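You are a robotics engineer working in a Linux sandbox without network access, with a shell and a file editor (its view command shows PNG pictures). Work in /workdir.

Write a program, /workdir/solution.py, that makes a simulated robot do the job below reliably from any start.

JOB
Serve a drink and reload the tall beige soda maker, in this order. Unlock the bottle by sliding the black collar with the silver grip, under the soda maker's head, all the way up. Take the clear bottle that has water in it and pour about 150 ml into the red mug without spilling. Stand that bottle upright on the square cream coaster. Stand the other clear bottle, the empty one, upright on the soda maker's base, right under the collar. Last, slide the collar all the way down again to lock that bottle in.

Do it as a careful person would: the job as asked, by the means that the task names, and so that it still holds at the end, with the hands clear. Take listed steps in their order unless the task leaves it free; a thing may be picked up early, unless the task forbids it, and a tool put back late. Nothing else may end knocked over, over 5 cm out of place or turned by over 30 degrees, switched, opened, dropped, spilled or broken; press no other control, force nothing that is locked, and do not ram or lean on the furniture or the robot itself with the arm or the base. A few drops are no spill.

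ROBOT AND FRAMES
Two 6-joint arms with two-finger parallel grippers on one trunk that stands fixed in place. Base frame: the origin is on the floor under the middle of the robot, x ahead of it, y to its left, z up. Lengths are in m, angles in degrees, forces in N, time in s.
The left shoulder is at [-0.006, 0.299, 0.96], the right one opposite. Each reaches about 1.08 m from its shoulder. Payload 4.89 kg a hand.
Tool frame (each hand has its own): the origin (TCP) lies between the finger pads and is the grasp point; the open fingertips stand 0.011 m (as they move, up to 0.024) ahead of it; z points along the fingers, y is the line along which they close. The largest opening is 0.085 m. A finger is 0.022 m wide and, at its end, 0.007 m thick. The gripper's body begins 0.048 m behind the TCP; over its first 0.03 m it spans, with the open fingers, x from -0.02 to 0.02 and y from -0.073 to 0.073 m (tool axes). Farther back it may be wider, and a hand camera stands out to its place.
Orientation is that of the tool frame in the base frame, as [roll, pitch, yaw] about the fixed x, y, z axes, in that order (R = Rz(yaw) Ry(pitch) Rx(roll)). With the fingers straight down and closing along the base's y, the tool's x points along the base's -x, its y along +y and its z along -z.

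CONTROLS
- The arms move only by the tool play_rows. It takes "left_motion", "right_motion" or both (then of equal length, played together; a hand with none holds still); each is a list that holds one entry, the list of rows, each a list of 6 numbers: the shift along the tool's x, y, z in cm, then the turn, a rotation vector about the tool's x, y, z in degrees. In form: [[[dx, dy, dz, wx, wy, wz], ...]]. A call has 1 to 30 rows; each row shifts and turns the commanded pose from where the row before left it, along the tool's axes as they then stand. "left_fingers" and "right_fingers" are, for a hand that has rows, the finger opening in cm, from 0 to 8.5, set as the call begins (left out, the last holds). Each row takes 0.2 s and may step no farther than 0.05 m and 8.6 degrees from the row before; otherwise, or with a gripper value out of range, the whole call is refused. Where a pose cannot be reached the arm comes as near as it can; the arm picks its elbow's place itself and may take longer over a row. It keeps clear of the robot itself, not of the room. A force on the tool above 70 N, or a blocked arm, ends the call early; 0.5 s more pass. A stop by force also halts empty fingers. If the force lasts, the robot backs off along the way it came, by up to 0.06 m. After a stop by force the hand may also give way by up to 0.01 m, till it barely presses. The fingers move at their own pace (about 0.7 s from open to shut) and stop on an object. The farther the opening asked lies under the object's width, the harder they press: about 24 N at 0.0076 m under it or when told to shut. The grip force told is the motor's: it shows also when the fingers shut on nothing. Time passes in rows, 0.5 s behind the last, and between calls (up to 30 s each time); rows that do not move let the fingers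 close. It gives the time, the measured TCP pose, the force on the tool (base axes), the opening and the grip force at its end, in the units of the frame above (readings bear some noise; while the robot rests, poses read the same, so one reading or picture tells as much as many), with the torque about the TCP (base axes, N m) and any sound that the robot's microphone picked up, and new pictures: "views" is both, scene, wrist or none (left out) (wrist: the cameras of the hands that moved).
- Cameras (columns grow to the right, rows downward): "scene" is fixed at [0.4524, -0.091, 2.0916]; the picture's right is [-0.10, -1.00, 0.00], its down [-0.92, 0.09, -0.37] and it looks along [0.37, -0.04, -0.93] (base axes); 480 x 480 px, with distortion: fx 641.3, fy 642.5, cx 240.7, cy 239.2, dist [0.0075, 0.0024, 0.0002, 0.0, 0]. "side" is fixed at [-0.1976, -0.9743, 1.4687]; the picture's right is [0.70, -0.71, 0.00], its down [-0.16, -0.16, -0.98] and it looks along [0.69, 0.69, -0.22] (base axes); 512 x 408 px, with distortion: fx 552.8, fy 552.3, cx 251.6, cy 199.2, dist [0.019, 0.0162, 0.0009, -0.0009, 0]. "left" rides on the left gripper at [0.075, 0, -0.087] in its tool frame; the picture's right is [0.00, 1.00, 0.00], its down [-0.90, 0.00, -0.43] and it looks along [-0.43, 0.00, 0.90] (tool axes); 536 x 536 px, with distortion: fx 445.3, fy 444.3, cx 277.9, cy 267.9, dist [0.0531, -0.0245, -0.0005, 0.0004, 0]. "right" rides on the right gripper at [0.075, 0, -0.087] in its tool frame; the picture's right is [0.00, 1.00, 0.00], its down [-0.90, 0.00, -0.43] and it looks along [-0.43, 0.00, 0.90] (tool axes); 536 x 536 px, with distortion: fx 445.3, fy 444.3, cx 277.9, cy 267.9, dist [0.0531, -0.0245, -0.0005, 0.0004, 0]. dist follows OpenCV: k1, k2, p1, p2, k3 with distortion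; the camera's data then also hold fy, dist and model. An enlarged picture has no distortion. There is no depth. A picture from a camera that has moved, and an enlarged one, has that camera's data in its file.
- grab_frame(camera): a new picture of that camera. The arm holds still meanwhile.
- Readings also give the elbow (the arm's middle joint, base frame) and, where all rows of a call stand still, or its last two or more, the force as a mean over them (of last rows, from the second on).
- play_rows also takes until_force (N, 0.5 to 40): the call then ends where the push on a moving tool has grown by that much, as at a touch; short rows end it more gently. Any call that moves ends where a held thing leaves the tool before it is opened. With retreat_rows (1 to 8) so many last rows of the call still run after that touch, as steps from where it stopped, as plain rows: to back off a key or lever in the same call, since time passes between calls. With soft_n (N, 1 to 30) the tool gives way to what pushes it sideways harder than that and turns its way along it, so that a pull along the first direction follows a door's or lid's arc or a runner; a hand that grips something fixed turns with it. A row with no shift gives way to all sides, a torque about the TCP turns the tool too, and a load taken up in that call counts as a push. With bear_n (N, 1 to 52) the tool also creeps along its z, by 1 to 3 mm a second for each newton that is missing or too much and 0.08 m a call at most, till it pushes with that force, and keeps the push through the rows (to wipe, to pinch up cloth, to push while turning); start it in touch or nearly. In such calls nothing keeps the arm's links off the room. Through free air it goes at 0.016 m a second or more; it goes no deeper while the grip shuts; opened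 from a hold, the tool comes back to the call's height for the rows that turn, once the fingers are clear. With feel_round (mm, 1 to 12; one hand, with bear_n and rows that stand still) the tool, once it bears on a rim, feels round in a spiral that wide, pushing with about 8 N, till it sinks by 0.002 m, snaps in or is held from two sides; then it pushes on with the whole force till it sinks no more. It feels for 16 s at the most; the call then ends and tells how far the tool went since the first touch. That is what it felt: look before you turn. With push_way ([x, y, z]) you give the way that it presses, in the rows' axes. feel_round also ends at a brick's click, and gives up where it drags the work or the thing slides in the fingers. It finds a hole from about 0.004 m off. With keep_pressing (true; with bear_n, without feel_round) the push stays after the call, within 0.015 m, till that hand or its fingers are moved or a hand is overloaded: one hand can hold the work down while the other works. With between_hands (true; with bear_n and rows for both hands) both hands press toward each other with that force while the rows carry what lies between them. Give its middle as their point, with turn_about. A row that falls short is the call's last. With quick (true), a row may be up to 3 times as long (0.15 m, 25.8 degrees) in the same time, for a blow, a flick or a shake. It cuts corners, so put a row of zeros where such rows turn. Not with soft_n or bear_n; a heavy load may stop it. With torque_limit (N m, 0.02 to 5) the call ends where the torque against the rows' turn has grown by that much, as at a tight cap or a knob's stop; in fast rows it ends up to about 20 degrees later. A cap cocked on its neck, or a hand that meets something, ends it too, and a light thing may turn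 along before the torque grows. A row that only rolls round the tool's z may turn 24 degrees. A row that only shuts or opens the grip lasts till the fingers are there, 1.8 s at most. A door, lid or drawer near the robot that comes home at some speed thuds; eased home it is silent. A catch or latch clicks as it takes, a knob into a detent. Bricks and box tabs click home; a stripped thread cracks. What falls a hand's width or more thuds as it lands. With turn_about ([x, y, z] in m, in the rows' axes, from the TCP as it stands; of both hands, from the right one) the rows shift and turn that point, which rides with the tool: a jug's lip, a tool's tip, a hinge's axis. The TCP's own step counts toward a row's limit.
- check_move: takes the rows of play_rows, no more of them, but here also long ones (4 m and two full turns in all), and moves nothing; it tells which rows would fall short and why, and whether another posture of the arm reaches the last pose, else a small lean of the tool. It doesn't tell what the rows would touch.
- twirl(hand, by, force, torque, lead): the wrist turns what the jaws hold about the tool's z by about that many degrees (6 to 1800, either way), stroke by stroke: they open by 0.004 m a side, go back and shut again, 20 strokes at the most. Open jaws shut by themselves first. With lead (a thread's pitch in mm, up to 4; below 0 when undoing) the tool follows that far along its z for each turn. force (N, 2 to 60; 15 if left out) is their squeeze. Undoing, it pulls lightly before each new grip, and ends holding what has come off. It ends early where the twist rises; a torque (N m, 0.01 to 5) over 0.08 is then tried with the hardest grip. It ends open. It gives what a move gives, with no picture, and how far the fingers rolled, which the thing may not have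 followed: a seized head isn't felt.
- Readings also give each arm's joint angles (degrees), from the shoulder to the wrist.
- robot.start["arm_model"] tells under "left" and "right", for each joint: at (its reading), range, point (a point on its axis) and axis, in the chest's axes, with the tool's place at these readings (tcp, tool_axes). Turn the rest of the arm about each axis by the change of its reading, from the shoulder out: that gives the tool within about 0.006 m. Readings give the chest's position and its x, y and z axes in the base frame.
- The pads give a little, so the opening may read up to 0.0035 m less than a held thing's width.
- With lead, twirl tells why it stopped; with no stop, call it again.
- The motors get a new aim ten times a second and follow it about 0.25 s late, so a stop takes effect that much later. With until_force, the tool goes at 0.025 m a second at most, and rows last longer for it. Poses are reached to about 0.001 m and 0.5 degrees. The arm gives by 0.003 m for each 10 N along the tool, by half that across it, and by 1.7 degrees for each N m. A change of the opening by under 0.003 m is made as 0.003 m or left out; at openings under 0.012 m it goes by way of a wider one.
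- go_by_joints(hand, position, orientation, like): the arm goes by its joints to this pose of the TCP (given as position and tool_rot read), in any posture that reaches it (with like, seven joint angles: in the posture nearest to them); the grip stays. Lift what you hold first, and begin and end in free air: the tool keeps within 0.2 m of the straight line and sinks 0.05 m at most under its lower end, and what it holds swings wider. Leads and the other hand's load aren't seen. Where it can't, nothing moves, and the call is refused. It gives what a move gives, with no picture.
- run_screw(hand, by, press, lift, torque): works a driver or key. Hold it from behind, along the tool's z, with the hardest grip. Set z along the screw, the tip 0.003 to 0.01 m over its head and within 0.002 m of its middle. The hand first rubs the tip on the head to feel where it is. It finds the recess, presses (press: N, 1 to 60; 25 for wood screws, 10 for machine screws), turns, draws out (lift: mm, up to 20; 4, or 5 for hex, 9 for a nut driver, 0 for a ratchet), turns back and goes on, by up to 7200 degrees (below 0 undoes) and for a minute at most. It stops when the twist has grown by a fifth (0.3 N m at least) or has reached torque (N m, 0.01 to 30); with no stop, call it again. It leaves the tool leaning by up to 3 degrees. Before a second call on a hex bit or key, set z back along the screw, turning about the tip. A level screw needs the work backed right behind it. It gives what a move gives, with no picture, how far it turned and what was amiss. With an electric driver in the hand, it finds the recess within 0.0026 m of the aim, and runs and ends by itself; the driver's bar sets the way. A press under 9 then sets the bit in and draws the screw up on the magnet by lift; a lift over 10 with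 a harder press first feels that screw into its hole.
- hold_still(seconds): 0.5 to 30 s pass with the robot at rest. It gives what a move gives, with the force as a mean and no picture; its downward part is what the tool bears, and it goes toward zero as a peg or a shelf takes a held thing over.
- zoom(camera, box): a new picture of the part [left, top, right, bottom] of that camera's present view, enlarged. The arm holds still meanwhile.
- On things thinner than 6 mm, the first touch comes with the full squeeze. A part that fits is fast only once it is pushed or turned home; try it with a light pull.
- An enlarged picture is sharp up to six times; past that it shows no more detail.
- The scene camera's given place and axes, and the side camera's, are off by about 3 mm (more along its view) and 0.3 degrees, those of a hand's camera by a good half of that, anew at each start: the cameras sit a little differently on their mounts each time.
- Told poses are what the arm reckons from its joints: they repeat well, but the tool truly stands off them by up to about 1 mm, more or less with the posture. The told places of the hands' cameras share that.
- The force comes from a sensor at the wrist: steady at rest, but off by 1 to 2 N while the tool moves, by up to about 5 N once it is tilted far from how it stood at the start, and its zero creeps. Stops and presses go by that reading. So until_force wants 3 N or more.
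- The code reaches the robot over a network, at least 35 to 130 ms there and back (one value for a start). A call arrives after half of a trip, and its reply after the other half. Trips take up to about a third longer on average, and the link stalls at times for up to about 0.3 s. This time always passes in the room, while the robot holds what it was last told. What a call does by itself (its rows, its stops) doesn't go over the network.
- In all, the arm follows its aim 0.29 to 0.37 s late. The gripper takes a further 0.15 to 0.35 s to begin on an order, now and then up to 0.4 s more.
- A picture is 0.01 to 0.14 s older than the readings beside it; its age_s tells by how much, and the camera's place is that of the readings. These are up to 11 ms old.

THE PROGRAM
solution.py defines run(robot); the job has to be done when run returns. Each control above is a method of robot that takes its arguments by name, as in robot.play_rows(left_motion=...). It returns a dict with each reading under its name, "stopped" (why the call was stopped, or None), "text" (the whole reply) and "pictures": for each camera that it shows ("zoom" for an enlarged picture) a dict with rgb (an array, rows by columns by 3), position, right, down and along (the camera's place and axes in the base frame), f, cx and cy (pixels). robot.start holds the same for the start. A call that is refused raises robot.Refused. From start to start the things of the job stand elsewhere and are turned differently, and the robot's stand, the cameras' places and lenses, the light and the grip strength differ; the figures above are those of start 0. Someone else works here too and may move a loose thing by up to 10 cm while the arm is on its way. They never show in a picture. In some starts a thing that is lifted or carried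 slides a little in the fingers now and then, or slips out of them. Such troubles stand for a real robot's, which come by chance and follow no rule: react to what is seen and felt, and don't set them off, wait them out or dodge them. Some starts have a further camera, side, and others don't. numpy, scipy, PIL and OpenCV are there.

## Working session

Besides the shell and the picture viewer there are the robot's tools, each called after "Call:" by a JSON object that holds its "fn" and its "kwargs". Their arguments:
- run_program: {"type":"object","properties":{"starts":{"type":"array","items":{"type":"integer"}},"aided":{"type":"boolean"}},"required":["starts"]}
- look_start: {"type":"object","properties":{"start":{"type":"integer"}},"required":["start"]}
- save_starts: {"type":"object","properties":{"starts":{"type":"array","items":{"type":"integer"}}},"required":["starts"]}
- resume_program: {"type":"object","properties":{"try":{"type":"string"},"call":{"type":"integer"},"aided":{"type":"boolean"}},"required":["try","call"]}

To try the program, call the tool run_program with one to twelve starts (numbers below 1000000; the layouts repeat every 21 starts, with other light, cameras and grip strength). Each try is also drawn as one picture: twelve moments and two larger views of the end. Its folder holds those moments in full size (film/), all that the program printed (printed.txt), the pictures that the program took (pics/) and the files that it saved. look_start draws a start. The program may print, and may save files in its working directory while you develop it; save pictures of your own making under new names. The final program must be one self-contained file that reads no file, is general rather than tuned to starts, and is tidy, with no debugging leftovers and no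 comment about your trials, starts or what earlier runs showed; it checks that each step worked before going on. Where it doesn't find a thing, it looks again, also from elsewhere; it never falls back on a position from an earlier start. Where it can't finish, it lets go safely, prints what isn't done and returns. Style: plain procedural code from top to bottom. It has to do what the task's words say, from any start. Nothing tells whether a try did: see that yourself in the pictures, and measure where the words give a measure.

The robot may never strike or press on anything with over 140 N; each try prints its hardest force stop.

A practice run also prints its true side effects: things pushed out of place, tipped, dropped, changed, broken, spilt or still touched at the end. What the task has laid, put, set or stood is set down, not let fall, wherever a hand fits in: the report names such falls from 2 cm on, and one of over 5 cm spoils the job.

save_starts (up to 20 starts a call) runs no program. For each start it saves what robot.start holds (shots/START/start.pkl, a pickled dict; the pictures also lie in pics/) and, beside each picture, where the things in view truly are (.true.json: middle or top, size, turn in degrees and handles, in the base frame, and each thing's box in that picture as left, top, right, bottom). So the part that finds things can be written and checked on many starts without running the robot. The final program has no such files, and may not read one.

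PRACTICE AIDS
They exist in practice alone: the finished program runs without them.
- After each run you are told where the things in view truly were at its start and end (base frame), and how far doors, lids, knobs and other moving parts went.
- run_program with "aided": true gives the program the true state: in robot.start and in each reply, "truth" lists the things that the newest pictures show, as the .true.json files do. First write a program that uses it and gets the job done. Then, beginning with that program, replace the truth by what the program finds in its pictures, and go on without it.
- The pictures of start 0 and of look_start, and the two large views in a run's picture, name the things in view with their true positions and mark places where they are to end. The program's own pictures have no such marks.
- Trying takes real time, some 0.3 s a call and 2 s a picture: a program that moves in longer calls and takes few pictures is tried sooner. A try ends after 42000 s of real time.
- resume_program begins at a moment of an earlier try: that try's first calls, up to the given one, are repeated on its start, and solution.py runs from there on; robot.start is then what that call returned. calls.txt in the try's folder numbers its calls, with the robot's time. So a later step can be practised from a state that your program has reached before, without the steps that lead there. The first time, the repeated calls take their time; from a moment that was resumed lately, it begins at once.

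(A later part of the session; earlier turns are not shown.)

```bash
cd /workdir/dev && cat p3.py && cat dbg.py
```

```text
# ---------------------------------------------------------------- moving

def command(job, control, **arguments):
    """Call one of the robot's controls and note the readings."""
    reply = getattr(job['robot'], control)(**arguments)
    for hand in OTHER:
        if hand + '_position' in reply:
            axes = Rotation.from_euler('xyz', reply[hand + '_tool_rot'], degrees=True).as_matrix()
            job['pose'][hand] = (np.array(reply[hand + '_position']), axes)
            job['opening'][hand] = reply[hand + '_grip_width']
    dbg_reply(job, control, arguments, reply)  #DBG
    return reply


def play(job, hand, poses, **options):
    """One row for each pose."""
    rows = [[*(100 * a[1].T @ (b[0] - a[0])), *Rotation.from_matrix(a[1].T @ b[1]).as_rotvec(degrees=True)]
            for a, b in zip([job['pose'][hand]] + poses, poses)]
    return command(job, 'play_rows', **{hand + '_motion': [np.array(rows).tolist()]}, **options)


def move(job, hand, pose, step=0.04, **options):
    """Go straight to a pose, easing in and out, by at most about that step a row."""
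    start = job['pose'][hand]
    count = min(30, steps_between(start, pose, step / 1.5, 5) + 1)
    shares = np.arange(1, count + 1) / count
    return play(job, hand, list(zip(*between(start, pose, shares ** 2 * (3 - 2 * shares)))), **options)


def reach(job, hand, pose, step=0.04):
    """Move, and make sure that the hand got there."""
    for _ in range(2):
        stopped = move(job, hand, pose, step)['stopped']
        if stopped:
            raise RuntimeError(f'the {hand} hand was stopped: {stopped}')
        if steps_between(job['pose'][hand], pose, 0.003, 1.5) == 1:
            return
    raise RuntimeError(f'the {hand} hand fell short of its pose')


def fingers(job, hand, opening):
    command(job, 'play_rows', **{hand + '_motion': [[[0] * 6] * 3], hand + '_fingers': 100 * opening})
    return job['opening'][hand]


def force_up(reply, hand):
    return reply.get(hand + '_mean force', reply[hand + '_contact_force'])[2]


def watching(arm, target, offset=(0, 0, 0)):
    """A pose out of the way, from which the hand's camera faces the target."""
    hand, wrist = arm
    outward = 1 if hand == 'left' else -1
    place = (PARK[wrist] + offset) * [1, outward, 1]
    sight = target - place - ([-0.05, 0, 0.1] if wrist == OVER else [-0.1, 0, 0.05])
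    heading = outward * np.clip(outward * np.degrees(np.arctan2(sight[1], sight[0])), -45, 18)
    pitch = np.degrees(np.arctan2(-sight[2], np.hypot(*sight[:2]))) - 21 * wrist
    return place, tool_axes(heading, np.clip(pitch, 0, 22 if wrist == OVER else 75), CAMERA_ROLL[wrist])


def resting(arm):
    return watching(arm, np.array([0.9, 0.0 if arm[0] == 'left' else -0.22, 1.05]))


def take_posture(job, arm):
    """Swing a free hand to its resting pose, with the wrist joint over or under the tool."""
    place, axes = resting(arm)
    like = [15, -5, 0, 60, -65, -90, 0] if arm[1] == OVER else [15, -10, 0, 70, 85, 90, 0]
    with warnings.catch_warnings(action='ignore'):
        orientation = Rotation.from_matrix(axes).as_euler('xyz', degrees=True)
    command(job, 'go_by_joints', hand=arm[0], position=place.tolist(), orientation=orientation.tolist(), like=like)
    job['wrist'][arm[0]] = arm[1]
    if steps_between(job['pose'][arm[0]], (place, axes), 0.01, 3) > 1:
        raise RuntimeError(f'the {arm[0]} hand did not reach its resting pose')


def follow_route(job, arm, goal, go=reach):
    """Go to a pose by a way that is clear; False if there is none."""
    hand = arm[0]
    hold = job['hold'] if job['held'] and hand == job['working'] else None
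    way = route(arm, job['pose'][hand], goal, obstacles(job, hand), hold, job['opening'][hand])
    for pose in way or []:
        go(job, hand, pose)
    return way is not None


def park(job):
    """Take the working hand out of the way."""
    if job['working']:
        arm = (job['working'], job['wrist'][job['working']])
        if not follow_route(job, arm, resting(arm)):
            raise RuntimeError(f'the {arm[0]} hand has no clear way back')
        job['working'] = None


def travel(job, arm, goal):
    """Put this arm to work and bring it to a pose; False if it has no clear way there."""
    hand, wrist = arm
    if job['working'] != hand or job['wrist'][hand] != wrist:
        park(job)
    if job['wrist'][hand] != wrist:
        take_posture(job, arm)
    job['working'] = hand
    return follow_route(job, arm, goal)


# ---------------------------------------------------------------- looking

TILES = grid(np.arange(0.67, 1.1, 0.1), np.arange(-0.65, 0.26, 0.1), [COUNTER])
VIEWPOINTS = [(0, 0, 0), (0.11, 0.2, -0.03), (0.09, 0, -0.1)]


def pictures_of(job, target, offset=(0, 0, 0), cameras=('left', 'right', 'scene')):
    """Turn the free hands' cameras on a target and take pictures."""
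    for hand in OTHER:
        if hand != job['working'] and hand in cameras and target is not None:
            arm = (hand, job['wrist'][hand])
            pose = watching(arm, target, offset)
            if steps_between(job['pose'][hand], pose, 0.01, 8) > 1:
                follow_route(job, arm, pose, move)
    job['pictures'] = [prepare(job, command(job, 'grab_frame', camera=camera)['pictures'][camera])
                       for camera in cameras]
    return job['pictures']


def note_place(job, name, pictures, tiles):
    """Look for a thing in pictures and note where it stands; False if it doesn't show."""
    score, place, axes = search(job, name, pictures, tiles)
    dbg_found(job, name, pictures, score, place, axes)  #DBG
    if score < ENOUGH[name]:
        return False
    model = model_of(job, name)
    place = refine(pictures, model, place, axes)
    showing = [np.linalg.norm(picture['position'] - place) for picture in pictures
               if match(picture, model, place, square(0.004, 0.004), 0.005, axes).max() > 0.25]
    distance = min(showing, default=2.0)
    if name not in job or distance < 1.4 * job['range'][name] or np.linalg.norm(place - job[name]) > 0.009:
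        job[name], job['range'][name] = place, distance
        if name == 'mug':
            job['handle'] = handle_heading(pictures, place)
    dbg_place(job, name, place, distance)  #DBG
    return True


def find(job, name):
    """Look for a thing around its last place, then all over and from elsewhere; how far it has moved."""
    last = job.get(name)
    for offset in VIEWPOINTS:
        pictures = pictures_of(job, np.array([0.85, -0.1, COUNTER]) if last is None
                               else last + (0.2 if name == 'maker' else 0.05) * UP, offset)
        near = last is not None and note_place(job, name, pictures, last + square(0.1, 0.1))
        if near or note_place(job, name, pictures, TILES):
            return 0.0 if last is None else np.linalg.norm(job[name] - last)
    raise RuntimeError(f'the {name} bottle was not found' if name in ('full', 'empty')
                       else f'the {name} was not found')


def survey(job):
    """Find everything on the counter."""
    pictures = pictures_of(job, None)
    for name in ('maker', 'mug', 'coaster', 'empty'):
        note_place(job, name, pictures, TILES)
    note_place(job, 'press', pictures, TILES[TILES[:, 0] > 0.9])
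    note_place(job, 'jug', pictures, TILES[(TILES[:, 0] < 0.9) & (TILES[:, 1] < -0.3)])
    for name in ('maker', 'mug', 'coaster', 'empty'):
        if name not in job:
            find(job, name)
    job['full'], job['range']['full'] = uses_of(job, 'empty')[0], job['range']['maker']


def check_hold(job):
    """Make sure that the bottle is in the hand and note how it sits there; the pictures."""
    pictures = pictures_of(job, held_pose(job)[0] + 0.1 * UP, cameras=tuple(OTHER))
    change, score = fit_hold(job, pictures)
    dbg_hold(job, pictures, change, score)  #DBG
    if score > 0.45 and (np.linalg.norm(change[[0, 2]]) > 0.004 or abs(change[3]) > 2.5):
        foot, axes = job['hold']
        swing = turn([0, 1, 0], change[3])
        job['hold'] = (swing @ (foot + axes @ (change[:3] * [1, 0, 1])), swing @ axes)
    return pictures


# ---------------------------------------------------------------- the collar

def collar_height(job, pictures):
    """How far the collar is raised."""
    lifts = np.arange(-0.01, COLLAR_TRAVEL + 0.01, 0.0005)
    shifts = grid([0.0], np.arange(-0.002, 0.0021, 0.001), lifts)
    fit = sum(match(picture, COLLAR, job['maker'], shifts, 0.0015)
              / np.linalg.norm(picture['position'] - job['maker']) for picture in pictures)
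    return shifts[fit.argmax(), 2]


def push_collar(job, hand, travel_left, free):
    """Slide the pinched grip by so much and on to its stop, then take the strain off."""
    sign, end = np.sign(travel_left), shifted(job['pose'][hand], travel_left * UP)
    dbg_collar(job, hand, end, free)  #DBG
    push = abs(force_up(move(job, hand, end, 0.005, until_force=40), hand) - free)
    job['drag'] = max(job['drag'], push)
    dbg_collar(job, hand, end, free)  #DBG
    for _ in range(8):
        short = sign * (end[0] - job['pose'][hand][0])[2] + 0.002
        if short < 0.0005 or push > job['drag'] + 5:
            break
        step = sign * min(short + 0.001, 0.004) * UP
        push = abs(force_up(move(job, hand, shifted(job['pose'][hand], step)), hand) - free)
        dbg_collar(job, hand, end, free)  #DBG
    for _ in range(4):
        push = force_up(command(job, 'hold_still', seconds=0.5), hand) - free
        if abs(push) < 4:
            break
        move(job, hand, shifted(job['pose'][hand], (0.0002 if sign > 0 else 0.0004) * push * UP))
        dbg_collar(job, hand, end, free)  #DBG


def slide_collar(job, raised):
    """Pinch the silver grip and slide the collar to that end of its travel."""
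    for _ in range(5):
        for _, arm, heading, pitch, roll in collar_choices(job, raised)[:6]:
            if travel(job, arm, collar_way(job, heading, pitch, roll, raised)[0]):
                break
        else:
            raise RuntimeError('no clear way to the collar')
        hand = arm[0]
        if find(job, 'maker') > 0.012:
            continue
        way, seen = collar_way(job, heading, pitch, roll, raised), collar_height(job, job['pictures'])
        fingers(job, hand, 0.024)
        reach(job, hand, way[0])
        reach(job, hand, way[1], 0.015)
        free = force_up(command(job, 'hold_still', seconds=0.5), hand)
        if 0.005 < fingers(job, hand, 0.004) < 0.015:
            push_collar(job, hand, raised - job['raised'], free)
        fingers(job, hand, 0.022)
        reach(job, hand, shifted(job['pose'][hand], -0.06 * ahead(heading)), 0.015)
        pictures = pictures_of(job, job['maker'] + 0.2 * UP, cameras=tuple(OTHER))
        height = np.clip(job['raised'] + collar_height(job, pictures) - seen, 0, COLLAR_TRAVEL)
        print('   collar height %.1f seen %.1f %.1f' % (1000 * height, 1000 * seen, 1000 * collar_height(job, pictures)), dbg_truth(job, 'collar'))  #DBG
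        job['raised'] = raised if abs(height - raised) < 0.003 else height
        note_place(job, 'maker', pictures, [job['maker']])
        if job['raised'] == raised:
            return
    raise RuntimeError('the collar did not slide to its end')


# ---------------------------------------------------------------- the bottles

def take(job, name, uses):
    """Take up a bottle with a grip that suits its uses; the spot to stand it on first, if need be."""
    for _ in range(6):
        for _, grip, spot in taking_plans(job, name, uses)[:4]:
            _, arm, hold = GRIPS[grip]
            heading = standing_choices(job, name, job[name], arm, hold)[0][1]
            if travel(job, arm, grasp_way(job[name], heading, hold)[0]):
                break
        else:
            raise RuntimeError(f'no clear way to the {name} bottle')
        hand = arm[0]
        print('take', name, arm, grip % 6, heading, spot)  #DBG
        if job['opening'][hand] < OPEN - 0.002:
            fingers(job, hand, OPEN)
        if find(job, name) > 0.012:
            continue
        back, grasp = grasp_way(job[name], heading, hold)
        reach(job, hand, back)
        reach(job, hand, grasp, 0.015)
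        width = 2 * np.interp(-(hold[1].T @ hold[0])[2], *PROFILE)
        if abs(fingers(job, hand, 0.0) - width) < 0.008:
            job['held'], job['grip'], job['hold'] = name, grip, hold
            out, lifted = setting_way(job, job[name], heading, hold)
            reach(job, hand, lifted, 0.005)
            reach(job, hand, out, 0.015)
            check_hold(job)
            return spot
        fingers(job, hand, OPEN)
        reach(job, hand, back, 0.015)
    raise RuntimeError(f'the {name} bottle could not be gripped')


def lower_and_let_go(job, foot, heading):
    """Lower the held bottle till it stands, open the hand and draw it back."""
    hand = job['working']
    lowest = hand_for(job['hold'], foot - 0.012 * UP, turn(UP, heading))
    count = min(30, steps_between(job['pose'][hand], lowest, 0.001, 1))
    reply = play(job, hand, list(zip(*between(job['pose'][hand], lowest, np.arange(1, count + 1) / count))),
                 until_force=3.5)
    print('   touch', reply['stopped'], 'foot %.1f' % (1000 * (held_pose(job)[0] - foot)[2]), reply[hand + '_contact_force'])  #DBG
    if not reply['stopped']:
        raise RuntimeError(f'the {job["held"]} bottle found no ground')
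    job['released'] = job['pose'][hand]
    fingers(job, hand, OPEN)
    job[job['held']], job['range'][job['held']], job['held'] = foot, 2.0, None
    reach(job, hand, shifted(job['pose'][hand], -STAND_OFF * ahead(heading)), 0.015)


def stand(job, base, spot=None):
    """Stand the held bottle on the coaster or the maker, or on a spot; the heading, or None if it can't."""
    name, hand = job['held'], job['working']
    arm = (hand, job['wrist'][hand])
    for _ in range(5):
        foot = uses_of(job, name)[-1] if base else spot
        for _, heading in standing_choices(job, name, foot, arm, job['hold'])[:4]:
            if travel(job, arm, setting_way(job, foot, heading, job['hold'])[0]):
                break
        else:
            return None
        print('stand', name, base, heading)  #DBG
        if not base or find(job, base) < 0.012:
            break
    check_hold(job)
    foot = uses_of(job, name)[-1] if base else spot
    for pose in setting_way(job, foot, heading, job['hold']):
        reach(job, hand, pose, 0.015)
    lower_and_let_go(job, foot, heading)
    find(job, name)
    return heading


def stand_anywhere(job):
    if all(stand(job, None, spot) is None for spot in free_spots(job, job['held'])):
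        raise RuntimeError(f'no room to set the {job["held"]} bottle down')


def fetch(job, name, uses):
    """Get a bottle into a hand that can serve its next use, if need be by way of a spot on the counter."""
    for _ in range(4):
        if job['held']:
            plans = grip_plans(job, name, uses, np.where(np.arange(len(GRIPS)) == job['grip'], 0, np.inf))
            spot = plans[0][2] if plans else None
        else:
            spot = take(job, name, uses)
        if spot is None:
            return
        if stand(job, None, spot) is None:
            stand_anywhere(job)
    raise RuntimeError(f'no grip on the {name} bottle serves')


def deliver(job, name, base):
    """Stand a bottle on its base; the hand's heading there."""
    for _ in range(3):
        fetch(job, name, uses_of(job, name))
        heading = stand(job, base)
        if heading is None:
            stand_anywhere(job)
        elif np.linalg.norm(job[name] - uses_of(job, name)[-1]) < 0.015:
            return heading
    raise RuntimeError(f'the {name} bottle does not stand on the {base}')


def neck_offset(job):
    """The shift that brings the empty bottle right under the collar, from close-ups of both."""
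    sides, offsets = [], []
    middle = job['maker'] + 0.24 * UP
    for hand, picture in zip(OTHER, pictures_of(job, middle, cameras=tuple(OTHER))):
        u, v = project(picture, middle)
        half = 0.1 * picture['f'] / np.linalg.norm(middle - picture['position'])
        box = [int(u - half), int(v - half), int(u + half), int(v + half)]
        close = prepare(job, command(job, 'zoom', camera=hand, box=box)['pictures']['zoom'])
        side = np.cross(UP, middle - close['position'])
        side /= np.linalg.norm(side)
        collar, neck = (refine([close], model, place) for model, place in (
            (model_of(job, 'maker')[:1], job['maker']), (BOTTLE, job['empty'])))
        sides.append(side[:2])
        offsets.append(side @ (collar - neck))
    return np.r_[np.linalg.solve(sides, offsets), 0.0]


def centre_bottle(job, heading):
    """Check that the empty bottle stands right under the collar, and shift it if not."""
    arm, foot = (job['working'], job['wrist'][job['working']]), uses_of(job, 'empty')[0]
    for tries_left in (2, 1, 0):
        park(job)
        offset = neck_offset(job)
        print('   neck offset', (offset * 1000).round(1), 'true', dbg_truth(job, 'offset'))  #DBG
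        if np.linalg.norm(offset) < (0.002 if tries_left else 0.005):
            return
        grasp = job['released']
        if not tries_left or not travel(job, arm, shifted(grasp, -STAND_OFF * ahead(heading))):
            break
        reach(job, arm[0], grasp, 0.015)
        fingers(job, arm[0], 0.0)
        job['held'] = 'empty'
        reach(job, arm[0], shifted(grasp, 0.005 * UP), 0.004)
        reach(job, arm[0], shifted(grasp, 0.005 * UP + offset), 0.004)
        lower_and_let_go(job, np.r_[held_pose(job)[0][:2], foot[2]], heading)
    raise RuntimeError('the empty bottle does not stand right under the collar')


# ---------------------------------------------------------------- pouring

def water_held(job, least, most):
    """The millilitres in the held bottle, seen by the camera of the hand that holds it."""
    for _ in range(3):
        picture = check_hold(job)[list(OTHER).index(job['working'])]
        volume, score = water_in(picture, held_pose(job)[0], np.arange(least, most))
        print('   water %.0f score %.2f' % (volume, score))  #DBG
        if score > 0.6:
            return volume
    raise RuntimeError('the water level does not show')


def tip(job, heading, side, volume, wanted):
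    """Tip the bottle till about so much has run out, as felt by its weight, and right it again."""
    hand = job['working']

    def tilt_through(tilts):
        reply = play(job, hand, pouring_way(job, heading, side, job['hold'], tilts))
        if reply['stopped']:
            raise RuntimeError(f'the pouring was stopped: {reply["stopped"]}')
        return reply

    def weigh():
        reply = command(job, 'hold_still', seconds=0.5)
        return reply['t'], -force_up(reply, hand) / 0.00981

    brink, tilt = tilt_that_keeps(volume) - 4, tilt_that_keeps(volume - wanted - 70)
    eased = (1 - np.cos(np.linspace(0, np.pi, 25)[1:])) / 2
    tilt_through(brink * eased)
    r = tilt_through(np.linspace(brink, tilt, int((tilt - brink) / 1.5) + 2)[1:])
    print('   tilt %.1f -> %.1f' % (brink + 4, tilt), r['t'], -force_up(r, hand) / 0.00981)  #DBG
    log = [weigh()]
    for _ in range(12):
        log.append(weigh())
        first, rate = ((a[1] - b[1]) / (b[0] - a[0]) for a, b in (log[:2], log[-2:]))
        missing = wanted - (1.55 * first + log[0][1] - log[-1][1] + 0.9 * rate)
        if missing < 0.8 * rate or rate < 2:
            time.sleep(float(np.clip(missing / max(rate, 2), 0, 1)))
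            break
    print('   log', [(round(t - r['t'], 2), round(w, 1)) for t, w in log], 'missing %.0f' % missing)  #DBG
    back = np.linspace(tilt, brink, 6)[1:]
    tilt_through(np.r_[back, brink * (1 - np.sin(np.linspace(0, np.pi / 2, 25)[1:]) ** 1.5)])


def serve(job):
    """Pour a serving into the mug, and check it by the water left in the bottle."""
    before = None
    for _ in range(7):
        fetch(job, 'full', uses_of(job, 'full'))
        arm = (job['working'], job['wrist'][job['working']])
        for _, heading, side in pouring_choices(job, arm, job['hold'])[:4]:
            if travel(job, arm, pouring_way(job, heading, side, job['hold'], [0])[0]):
                break
        else:
            stand_anywhere(job)
            continue
        print('pour', heading, side)  #DBG
        if find(job, 'mug') > 0.012:
            continue
        volume = water_held(job, 150, 630)
        before = before or volume
        reach(job, arm[0], pouring_way(job, heading, side, job['hold'], [0])[0])
        w0 = command(job, 'hold_still', seconds=0.5)  #DBG
        tip(job, heading, side, volume, SERVING - (before - volume))
        print('   WEIGHT %.0f' % ((force_up(command(job, 'hold_still', seconds=0.5), arm[0]) - force_up(w0, arm[0])) / 0.00981))  #DBG
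        poured = before - water_held(job, 50, volume + 10)
        print('   POURED %.0f' % poured)  #DBG
        if poured > SERVING - 18:
            job['served'] = True
            return poured
    raise RuntimeError('the mug did not get its serving')


# ---------------------------------------------------------------- the job

def give_up(job):
    """Set down what is held and take the hand away, as far as that can be done."""
    try:
        if job['held']:
            stand_anywhere(job)
        park(job)
    except (RuntimeError, job['robot'].Refused) as trouble:
        print(f'While clearing up: {trouble}.')


def run(robot):
    job = {'robot': robot, 'pose': {}, 'opening': {}, 'wrist': {}, 'range': {}, 'working': None,
           'held': None, 'hold': None, 'grip': None, 'raised': 0.0, 'drag': 0.0, 'served': False}
    to_do = ['unlock the bottle', 'pour the drink', 'stand the bottle on the coaster',
             'stand the empty bottle under the collar', 'lock it in']
    try:
        for hand in OTHER:
            take_posture(job, (hand, UNDER))
        survey(job)

        slide_collar(job, COLLAR_TRAVEL)
        to_do.pop(0)

        spot = spot_aside(job)
        if spot is not None:
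            fetch(job, 'empty', [spot])
            if stand(job, None, spot) is None:
                stand_anywhere(job)
        poured = serve(job)
        to_do.pop(0)

        deliver(job, 'full', 'coaster')
        to_do.pop(0)

        centre_bottle(job, deliver(job, 'empty', 'maker'))
        to_do.pop(0)

        slide_collar(job, 0.0)
        to_do.pop(0)
        park(job)
        print(f'Done: about {poured:.0f} ml served, and the soda maker is reloaded.')
    except (RuntimeError, robot.Refused) as trouble:
        print(f'Stopped: {trouble}. Not done: {"; ".join(to_do) or "clear the hands"}.')
        give_up(job)
    dbg_end(job)  #DBG


import pickle, builtins
def print(*a):
    text = ' '.join(str(x) for x in a)
    open('log.txt', 'a').write(text + '\n')
    if text.startswith(('Done', 'Stopped', 'While', 'calls', '   !!')): builtins.print(text)
DBG = {'truth': {}, 'calls': [], 'looks': [], 'n': 0}
def dbg_reply(job, control, arguments, reply):
    DBG['n'] += 1
    DBG['calls'].append((control, arguments, {k: v for k, v in reply.items() if k != 'pictures'}))
    if control in ('grab_frame', 'zoom'):
        p = list(reply['pictures'].values())[0]
        DBG['looks'].append((DBG['n'], arguments['camera'], {k: (dict(v) if isinstance(v, dict) else v) for k, v in job.items() if k not in ('robot', 'pictures')}, reply.get('truth')))
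    T = DBG['truth']
    for t in reply.get('truth') or []:
        name = t['name']
        if name == 'soda bottle':
            c = np.array(t['centre'])
            if 'full' not in T and abs(t['foot_top_z'][0] - 0.92) < 0.003: name = 'full'
            elif 'empty' not in T and abs(t['foot_top_z'][0] - 0.9) < 0.003: name = 'empty'
            elif job['held']:
                o = 'empty' if job['held'] == 'full' else 'full'
                name = o if o in T and np.linalg.norm(c - T[o]['centre']) < np.linalg.norm(c - held_pose(job)[0] - 0.11 * UP) else job['held']
            else:
                name = min(('full', 'empty'), key=lambda k: np.linalg.norm(c[:2] - (job[k][:2] if k in job else np.array(T[k]['centre'][:2]) if k in T else 9)))
        old = T.get(name)
        T[name] = t
        if old and name != job['held'] and name in ('full', 'empty', 'mug', 'transfer coaster', 'soda maker', 'milk jug', 'citrus press') and old.get('_free', True):
            a, b = (np.array(x.get('centre', x.get('top'))) for x in (old, t))
            if np.linalg.norm(a - b) > 0.004: print('   !! MOVED', name, a, b, old.get('yaw'), t.get('yaw'), 'call', DBG['n'])
        t['_free'] = name != job['held']
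    if reply.get('stopped') and 'as much as was asked' not in reply['stopped']: print('   !!', '   call', DBG['n'], 'stopped:', reply['stopped'])
    for k, v in reply.items():
        if 'sound' in k or 'heard' in k: print('   call', DBG['n'], k, v)
def dbg_truth(job, name):
    T = DBG['truth']
    try:
        if name == 'mug':
            return np.r_[T['mug']['centre'][:2], 0.9] - 0.02 * ahead(T['mug']['yaw'])
        if name == 'coaster': return np.r_[T['transfer coaster']['centre'][:2], 0.9]
        if name == 'maker': return np.r_[T['bottle collar']['centre'][:2], 0.9] + [0.017, 0, 0]
        if name == 'collar': return round(46 - 1000 * T['bottle collar']['now'], 1)
        if name == 'offset': return ((dbg_truth(job, 'maker') - dbg_truth(job, 'empty'))[:2] * 1000).round(1)
        return np.r_[T[name]['centre'][:2], T[name]['foot_top_z'][0]]
    except KeyError:
        return None
def dbg_found(job, name, pictures, score, place, axes):
    DBG['last'] = '%-7s #%d score %.2f [%s]' % (name, DBG['n'], score, ' '.join('%.2f' % match(p, model_of(job, name), place, np.zeros((1, 3)), 0.005, axes)[0] for p in pictures))
    if score < ENOUGH[name]: print('   NOT FOUND', DBG['last'], place.round(3), dbg_truth(job, name))
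def dbg_place(job, name, place, distance):
    t = dbg_truth(job, name)
    e = (place[:2].round(3),) if t is None else ('err', ((place - t)[:2] * 1000).round(1), 'kept', ((job[name] - t)[:2] * 1000).round(1))
    h = ('handle', job['handle'], DBG['truth'].get('mug', {}).get('yaw')) if name == 'mug' else ()
    print('  ', DBG['last'], 'd %.2f' % distance, *e, *h)
def dbg_hold(job, pictures, change, score):
    t = DBG['truth'].get(job['held']); foot, axes = held_pose(job); e = ''
    if t: e = 'true', (axes.T @ (np.array(t['centre']) - foot - 0.1115 * axes[:, 2]) * 1000).round(1).tolist(), 'tilt', t['tilt'], 'mine %.1f' % np.degrees(np.arccos(min(1, axes[2, 2])))
    print('   hold #%d' % DBG['n'], (change * [1000, 1000, 1000, 1]).round(1), 'score %.2f' % score, 'w', job['opening'][job['working']], *e)
def dbg_collar(job, hand, end, free):
    r = DBG['calls'][-1][2]
    print('   collar z %.1f F %.1f' % (1000 * (job['pose'][hand][0][2] - end[0][2]), force_up(r, hand) - free), r[hand + '_contact_force'][:2], r[hand + '_grip_width'])
def dbg_end(job):
    print('calls', DBG['n'], 'looks', len(DBG['looks']), 't', [c[2]['t'] for c in DBG['calls'] if 't' in c[2]][-1], 'cpu %.0f' % time.process_time())
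    pickle.dump(DBG, open('dbg.pkl', 'wb'))
def dbg_scores(volumes, scores):
    DBG['scores'] = (volumes, scores)
```

View /workdir/start0/pics/000_side.png

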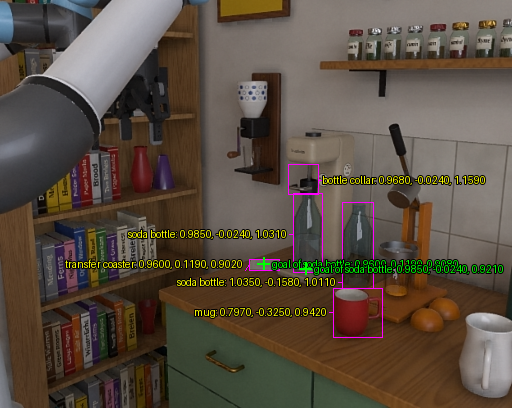

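View /workdir/start0/pics/000_scene.png

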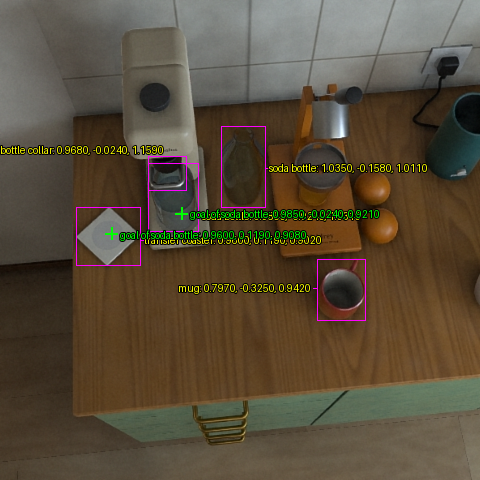

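```bash
cd /workdir/dev && cat tplan.py t17.py rp.py slides.py && ls ../runs && cat ../runs/013_start8/log.txt | head -60
```

```text
import sys,pickle
from sol import *
from builtins import print
L=pickle.load(open('layouts.pkl','rb'))
def parkpose(hand,wrist): return resting((hand,wrist))
def mk(l):
    P=lambda v,z=COUNTER: np.r_[v,z]
    return dict(maker=P(l['seat']),full=P(l['seat'],SEAT_TOP),empty=P(l['empty']),mug=P(l['mug']),handle=l['handle'],coaster=P(l['coaster']),press=P(l['press']),jug=P(l['jug']),raised=0,held=None,served=False,
      pose={h:parkpose(h,OVER) for h in OTHER},wrist={h:OVER for h in OTHER},opening={h:OPEN for h in OTHER})
def hi(h): return [i for i,x in enumerate(HOLDS) if x[2] is h][0]
def sim(job,routes=True):
    out=''
    def rt(arm,a,b,hold=None,op=OPEN):
        if not routes: return ''
        r=route(arm,a,b,obstacles(job,arm[0]),hold,op); return '[%s]'%(len(r) if r else 'FAIL')
    for raised in (COLLAR_TRAVEL,'full','empty',0):
        if not isinstance(raised,str):
            c=collar_choices(job,raised)
            if not c: return out+' FAIL collar'
            cost,arm,h,p,r=c[0]; w=collar_way(job,h,p,r,raised)
            out+=' col %s%d/%d %.1f'%(arm[0][0],h,p,cost)+rt(arm,job['pose'][arm[0]],w[0],None,0.024); job['raised']=raised
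            continue
        name=raised; goal=job['coaster']+0.005*UP if name=='full' else job['maker']+0.02*UP
        if name=='full':
            sp=spot_aside(job)
            if sp is not None: out+=' ASIDE%s'%sp[:2].round(2); job['empty']=sp
        for k in range(3):
            c=taking_choices(job,name,[goal,None] if name=='full' else [goal])
            if not c: return out+' FAIL '+name
            cost,arm,hold,spot=c[0]; to=goal if spot is None else spot
            c,h=standing_choices(job,name,job[name],arm,hold)[0]
            out+=' | %s %s H%d %d %.1f'%(name[0],arm[0][0],hi(hold),h,c)+rt(arm,parkpose(*arm),grasp_way(job[name],h,hold)[0])
            at=setting_way(job,job[name],h,hold)[0]; job['held']=name
            if name=='full' and spot is None:
                c,h,s=pouring_choices(job,arm,hold)[0]; w=pouring_way(job,h,s,hold,[0])[0]
                out+=' pour %d/%d %.1f'%(h,s,c)+rt(arm,at,w,hold); at=w
            c,h=standing_choices(job,name,to,arm,hold)[0]
            out+=' %s %d %.1f'%('set' if spot is None else 'SPOT%s'%spot[:2].round(2),h,c)+rt(arm,at,setting_way(job,to,h,hold)[0],hold)
            job['held']=None;job[name]=to
            out+=rt(arm,grasp_way(to,h,hold)[0],parkpose(*arm))
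            if spot is None: break
    return out
if __name__=='__main__':
    for s in range(21):
        t=time.time();o=sim(mk(L[s]));print(s,o,'%.0fs'%(time.time()-t),flush=True)
import pickle,numpy as np
np.set_printoptions(precision=1,suppress=True,linewidth=200)
O={**pickle.load(open('fit0.pkl','rb')),**pickle.load(open('fit1.pkl','rb'))}
ss=np.arange(-0.04,0.0061,0.002);ph=np.arange(-9,10,3.0);ds=np.arange(-0.004,0.0081,0.002)
for k in ('glass','g5','tint','edge','tint+edge'):
  for wi in (0,0.5,1):
    for pp in (0,0.002,1):
        E=[];F=[]
        for i,(run,n,true,tilt,ht,res,w) in sorted(O.items()):
            A=sum(res[x] for x in k.split('+'))/len(k.split('+'))
            A=A.max(-1); T=A[0]+wi*A[1]-pp*ph[None,:,None]**2/3-0.001*((ds*1000-1)**2)[None,None,:]
            a,b,c=np.unravel_index(T.argmax(),T.shape)
            E.append(1000*(ss[a]-true[2]));F.append(abs(ph[b])-abs(tilt-ht))
        E=np.array(E);F=np.array(F)
        print('%-10s idle %.1f pp %.3f slide mean %.1f sd %.1f max %.1f n>4 %d | swing sd %.1f max %.1f'%(k,wi,pp,E.mean(),E.std(),abs(E).max(),(abs(E)>4).sum(),F.std(),abs(F).max()))
import pickle,glob,re,sys,json,builtins
import sol
from sol import *
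from cam import load
print=builtins.print
np.set_printoptions(precision=3,suppress=True,linewidth=200)
def looks(run):
    d=glob.glob('/workdir/runs/%s'%run)[0]
    D=pickle.load(open(d+'/dbg.pkl','rb'))
    fs=[f for f in sorted(glob.glob(d+'/pics/*.png')) if '/000_' not in f]
    out={}
    for (n,cam,job,truth),f in zip(D['looks'],fs):
        out[n]=(f,cam,job,truth)
    return out,D
def pic(L,n):
    f,cam,job,truth=L[n]; return prepare(job,load(f))
def draw(p,items=(),gain=1.3):
    im=np.clip(p['rgb'][:,:,::-1]*gain,0,255).astype(np.uint8).copy()
    im[np.isnan(p['log'][...,0])]//=2; im[np.isnan(p['log'][...,0]),0]+=60
    for model,place,axes in items:
        for part,_,_ in model:
            q,_=outline(p,part@axes.T+place,40)
            for u in project(p,q): cv2.circle(im,(int(round(u[0])),int(round(u[1]))),1,(0,255,255),-1)
    return im
def sheet(ims,n=4,S=400,out='/workdir/dev/g.png',labels=None):
    o=[]
    for i,im in enumerate(ims):
        sc=S/max(im.shape[:2]); im=cv2.resize(im,None,fx=sc,fy=sc,interpolation=cv2.INTER_AREA if sc<1 else cv2.INTER_CUBIC)
        z=np.zeros((S,S,3),np.uint8); z[:im.shape[0],:im.shape[1]]=im[:S,:S]
        if labels: cv2.putText(z,str(labels[i]),(5,18),0,0.55,(0,255,0),2)
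        o.append(z)
    while len(o)%n: o.append(np.zeros_like(o[0]))
    cv2.imwrite(out,np.vstack([np.hstack(o[i:i+n]) for i in range(0,len(o),n)]))
I=np.eye(3)
def show(run,ns,n=4,S=400):
    L,D=looks(run);ims=[]
    for k in ns:
        job=L[k][2];it=[]
        for name in('maker','mug','full','empty'):
            if name in job: it.append((model_of(job,name),*(held_pose(job) if name==job['held'] else (job[name],I))))
        ims.append(draw(pic(L,k),it))
    sheet(ims,n,S,labels=['%d %s'%(k,L[k][1]) for k in ns])
if __name__=='__main__':
    if len(sys.argv)==2: print({k:v[1][0] for k,v in looks(sys.argv[1])[0].items()})
    else: show(sys.argv[1],[int(a) for a in sys.argv[2:]],*( (3,536) if len(sys.argv)<=8 else (4,400)))
from rp import *
def series(run):
    L,D=looks(run); out=[]; prev=None
    for i,(c,a,r) in enumerate(D['calls']):
        for h in OTHER:
            if r.get(h+'_grip_force',0)>10 and r[h+'_grip_width']>0.025 and r.get('truth'):
                P=np.array(r[h+'_position']);R=Rotation.from_euler('xyz',r[h+'_tool_rot'],degrees=True).as_matrix()
                bs=[t for t in r['truth'] if t['name']=='soda bottle' and np.linalg.norm(np.array(t['centre'])-P)<0.1]
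                if not bs: continue
                t=bs[0]; rel=R.T@(np.array(t['centre'])-P)*1000
                m=a.get(h+'_motion')
                out.append((i+1,r['t'],h,c,len(m[0]) if m else 0,rel,t['tilt'],np.degrees(np.arccos(abs(R[2,0]))),r[h+'_grip_width'],r[h+'_grip_force'],r[h+'_moment']))
    return out
if __name__=='__main__':
  for run in sys.argv[1:]:
    print('==',run); prev=None
    for o in series(run):
        new=prev is None or o[0]-prev[0]>8
        if new or np.linalg.norm(o[5]-prev[5])>2.2:
            print('  grip' if new else '      slide',o[0],o[1],o[2][0],o[3],o[4],o[5].round(1),'' if new else (o[5]-prev[5]).round(1),'tilt',o[6],'hand %.0f'%o[7],o[8],o[9])
        prev=o
003_start6
004_start6
005_start6
006_start6
007_start19
008_start19
009_start0
009_start1
009_start10
009_start11
009_start2
009_start3
009_start37
009_start4
009_start5
009_start7
009_start8
009_start9
010_start6
011_start6
012_start0
012_start1
012_start2
012_start6
013_start0
013_start10
013_start3
013_start4
013_start5
013_start7
013_start8
013_start9
014_start1
014_start5
015_start5
   maker   #5 score 1.62 [0.80 0.27 0.56] d 0.79 err [-1.2  1.2] kept [-1.2  1.2]
   mug     #5 score 1.94 [0.45 0.79 0.69] d 0.66 err [2.2 3.7] kept [2.2 3.7] handle 37.5 35.0
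   coaster #5 score 2.58 [0.84 0.81 0.95] d 0.66 err [1.8 0.3] kept [1.8 0.3]
   empty   #5 score 1.03 [0.16 0.38 0.48] d 0.75 err [-0.5  3.2] kept [-0.5  3.2]
   press   #5 score 2.37 [0.68 0.74 0.94] d 0.82 [ 0.998 -0.295]
   jug     #5 score 0.71 [0.00 0.04 0.66] d 1.33 [ 0.72  -0.575]
   maker   #11 score 1.91 [0.41 0.80 0.55] d 0.35 err [-2.1  1.8] kept [-2.1  1.8]
   collar z -46.0 F 0.1 [-4.0, 6.9] 0.0096
   !! MOVED full [0.943 0.02  1.031] [0.938 0.021 1.04 ] 0.0 0.0 call 17
   !! MOVED soda maker [0.988 0.02  1.1  ] [0.986 0.021 1.106] -90.0 -90.0 call 17
   collar z -5.9 F -19.9 [1.2, 6.8] 0.0096
   collar z -1.9 F -20.4 [0.8, 6.5] 0.0096
   collar z 2.4 F -20.3 [1.1, 6.4] 0.0096
   collar z 1.6 F -16.6 [-0.6, 8.0] 0.0096
   collar z 1.1 F -15.4 [-1.6, 8.1] 0.0096
   collar z -0.1 F -8.9 [-5.9, 7.6] 0.0096
   collar z -0.4 F -5.0 [-8.6, 7.5] 0.01
   !! MOVED full [0.936 0.02  1.038] [0.933 0.02  1.035] 0.0 0.0 call 28
   !! MOVED soda maker [0.983 0.02  1.105] [0.978 0.02  1.102] -90.0 -90.0 call 28
   !! MOVED full [0.933 0.02  1.035] [0.929 0.02  1.031] 0.0 0.0 call 29
   !! MOVED soda maker [0.978 0.02  1.102] [0.972 0.02  1.1  ] -90.0 -90.0 call 29
   collar height 34.0 seen 1.0 35.0 36.8
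   maker   #32 score 1.04 [0.26 0.65] d 0.38 err [-0.1  1.5] kept [-0.1  1.5]
   maker   #36 score 1.44 [0.24 0.72 0.34] d 0.79 err [-3.6  2.4] kept [-0.1  1.5]
   collar z -12.0 F 2.0 [-2.9, 7.3] 0.0096
   collar z -10.2 F -17.5 [-0.2, 6.6] 0.0096
   !! MOVED full [0.93  0.02  1.033] [0.927 0.02  1.036] 0.0 0.0 call 43
   collar z -5.9 F -19.4 [-0.4, 6.5] 0.0096
   collar z -2.2 F -18.6 [-0.5, 6.4] 0.0096
   !! MOVED full [0.924 0.02  1.038] [0.92  0.02  1.041] 0.0 0.0 call 45
   collar z 2.2 F -18.2 [-0.6, 7.0] 0.0096
   collar z 2.1 F -16.9 [-1.1, 7.0] 0.0096
   collar z 1.0 F -12.2 [-3.5, 6.8] 0.0096
   collar z 0.3 F -8.3 [-5.6, 7.0] 0.0096
   collar z 0.1 F -5.1 [-7.6, 7.4] 0.0096
   !! MOVED full [0.919 0.02  1.04 ] [0.915 0.02  1.036] 0.0 0.0 call 54
   !! MOVED soda maker [0.965 0.02  1.106] [0.96  0.02  1.103] -90.0 -90.0 call 54
   !! MOVED full [0.915 0.02  1.036] [0.867 0.021 1.031] 0.0 0.0 call 55
   !! MOVED soda maker [0.96  0.02  1.103] [0.909 0.021 1.1  ] -90.0 -90.0 call 55
   !! MOVED full [0.867 0.021 1.031] [0.855 0.02  1.036] 0.0 0.0 call 56
   !! MOVED transfer coaster [0.74  0.072 0.902] [0.733 0.075 0.902] -119.0 -115.0 call 56
   !! MOVED soda maker [0.909 0.021 1.1  ] [0.899 0.02  1.103] -90.0 -90.0 call 56
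   collar height 10.5 seen 37.5 14.0 37.1
   NOT FOUND maker   #58 score 0.41 [-0.02 0.45] [0.883 0.036 0.9  ] [0.858 0.02  0.9  ]
Stopped: the left hand fell short of its pose. Not done: unlock the bottle; pour the drink; stand the bottle on the coaster; stand the empty bottle under the collar; lock it in.
calls 62 looks 13 t 84.7 cpu 6
```

```bash
cd /workdir/dev && python slides.py 012_start0 012_start1 012_start2 012_start6 013_start0 013_start3 013_start4 013_start5 013_start7 013_start9 013_start10 2>&1 | cut -c1-150; for r in ../runs/01[23]_*; do echo $r $(grep 'collar z' $r/log.txt | sed -n 2,4p | awk '{print $3,$5}' | tr '\n' '|'); done
```

```text
/workdir/dev/slides.py:12: RuntimeWarning: invalid value encountered in arccos
  out.append((i+1,r['t'],h,c,len(m[0]) if m else 0,rel,t['tilt'],np.degrees(np.arccos(abs(R[2,0]))),r[h+'_grip_width'],r[h+'_grip_force'],r[h+'_moment
== 012_start0
== 012_start1
  grip 39 67.5 l play_rows 3 [ 1.7 -0.6  4.9]  tilt 0 hand 0 0.0794 33.6
  grip 87 151.8 r play_rows 3 [2.3 0.2 2.5]  tilt 0 hand 0 0.0794 33.4
      slide 88 153.6 r play_rows 5 [-7.   0.8  2.8] [-9.3  0.6  0.3] tilt 0 hand 0 0.0794 33.6
  grip 120 199.5 r play_rows 3 [-6.9  0.2  2.9]  tilt 0 hand 0 0.0794 33.4
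== 012_start2
  grip 41 69.5 l play_rows 3 [ 2.2 -0.4  6.6]  tilt 0 hand 0 0.0797 25.9
      slide 46 78.2 l play_rows 8 [-1.3 -0.   5.4] [-3.6  0.4 -0.9] tilt 0 hand 0 0.0787 24.5
  grip 86 137.8 r play_rows 3 [18.5 -0.2 13.3]  tilt 0 hand 30 0.08 25.1
  grip 118 181.0 r play_rows 3 [18.8 -0.1 12.8]  tilt 0 hand 31 0.0797 25.9
  grip 132 207.8 r play_rows 3 [19.1 -0.3 13.8]  tilt 0 hand 31 0.0797 25.1
== 012_start6
  grip 38 70.2 l play_rows 3 [2.1 0.3 1.4]  tilt 0 hand 0 0.0794 36.3
  grip 85 145.3 r play_rows 3 [20.  -0.  11.8]  tilt 0 hand 30 0.0759 35.0
  grip 119 194.5 r play_rows 3 [21.2  0.3 11.5]  tilt 0 hand 30 0.0759 35.5
== 013_start0
  grip 34 60.5 r play_rows 3 [2.1 0.1 4.9]  tilt 0 hand 0 0.0797 24.0
      slide 39 69.2 r play_rows 9 [-1.1 -0.4  4.5] [-2.9  0.1 -0.2] tilt 0 hand 0 0.0797 23.4
  grip 76 132.8 r play_rows 3 [16.3 -0.3  8.7]  tilt 0 hand 20 0.0797 24.1
  grip 105 183.4 r play_rows 3 [ 2.3 -0.3  0.5]  tilt 0 hand nan 0.0797 23.9
  grip 135 226.9 r play_rows 3 [ 0.6  0.4 -4.4]  tilt 0 hand 3 0.0797 23.6
== 013_start3
  grip 40 66.0 l play_rows 3 [2.2 0.2 3. ]  tilt 0 hand 0 0.0796 25.1
      slide 58 96.7 l play_rows 24 [-0.1  2.1  2.8] [-1.8  2.   0.1] tilt 78 hand 78 0.0796 25.1
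      slide 62 108.6 l play_rows 29 [1.3 0.1 2.8] [ 1.9 -1.5  0. ] tilt 0 hand 0 0.0796 24.6
      slide 80 134.7 l play_rows 29 [ 1.4 -0.2  2.8] [ 1.8 -2.4 -0.5] tilt 0 hand 0 0.0796 24.3
== 013_start4
  grip 35 66.0 l play_rows 3 [ 1.3 -0.1 -0.1]  tilt 0 hand 0 0.0796 30.9
      slide 36 68.2 l play_rows 7 [-18.4   0.3   0.9] [-19.7   0.4   1. ] tilt 0 hand 0 0.0788 28.5
  grip 83 140.8 r play_rows 3 [20.3 -0.5 10. ]  tilt 0 hand 30 0.0769 30.6
      slide 84 142.9 r play_rows 7 [36.1  0.3 18.6] [15.8  0.7  8.6] tilt 0 hand 30 0.0763 29.3
      slide 88 147.7 r play_rows 6 [39.   0.3 22.5] [3.7 0.3 3.3] tilt 5 hand 29 0.076 28.8
      slide 97 156.4 r play_rows 11 [40.9 -0.2 24.3] [ 1.6 -0.6  2.5] tilt 2 hand 34 0.076 28.9
  grip 115 186.9 r play_rows 3 [39.2  0.5 29.4]  tilt 0 hand 34 0.076 30.3
== 013_start5
  grip 37 60.3 l play_rows 3 [ 1.8 -0.3  6.8]  tilt 0 hand 0 0.0784 26.1
      slide 42 71.0 l play_rows 17 [-0.5  0.   8.9] [-1.8  0.2  2.5] tilt 2 hand 0 0.0772 22.2
  grip 89 145.9 r play_rows 3 [ 1.5 -0.4  2.7]  tilt 0 hand 0 0.0796 25.8
  grip 119 188.0 r play_rows 3 [1.3 0.5 1.6]  tilt 0 hand 1 0.0796 25.7
== 013_start7
  grip 41 68.7 l play_rows 3 [ 1.2 -0.4  4.3]  tilt 0 hand 0 0.0762 40.7
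  grip 90 147.0 r play_rows 3 [19.3 -0.1 11.8]  tilt 0 hand 30 0.0777 40.2
  grip 120 192.3 r play_rows 3 [19.4  0.4 11.8]  tilt 0 hand 30 0.0777 40.4
== 013_start9
  grip 37 79.7 r play_rows 3 [17.1 -0.8 16.6]  tilt 0 hand 30 0.08 24.0
  grip 65 127.2 r play_rows 3 [1.9 0.6 9.1]  tilt 0 hand 0 0.076 23.6
  grip 132 226.7 r play_rows 3 [-18.2   0.2   8.1]  tilt 0 hand 0 0.0775 24.0
  grip 163 275.2 r play_rows 3 [-18.    0.9   8.5]  tilt 0 hand 0 0.0772 23.8
== 013_start10
  grip 35 64.7 l play_rows 3 [ 1.5 -0.5  3.5]  tilt 0 hand 0 0.0796 39.8
../runs/012_start0 44.8 -9.3|45.7 -11.3|45.8 -12.8|
../runs/012_start1 46.2 -14.0|46.6 -15.8|46.7 -16.9|
../runs/012_start2 45.0 -13.1|46.4 -14.0|46.7 -16.0|
../runs/012_start6 44.6 -15.5|46.7 -17.0|46.5 -13.1|
../runs/013_start0 0.0 -9.3|1.0 -15.1|0.0 -11.4|
../runs/013_start10 -1.1 -10.1|1.0 -15.2|0.5 -12.0|
../runs/013_start3 -2.4 -17.3|1.5 -17.7|2.4 -17.7|
../runs/013_start4 -0.6 -10.3|0.9 -15.9|0.3 -12.1|
../runs/013_start5 -1.7 -17.1|1.6 -19.1|0.3 -11.9|
../runs/013_start7 -0.1 -14.9|0.8 -17.2|1.7 -20.2|
../runs/013_start8 -5.9 -19.9|-1.9 -20.4|2.4 -20.3|
../runs/013_start9 -0.7 -11.1|0.5 -16.9|-0.5 -13.0|
```

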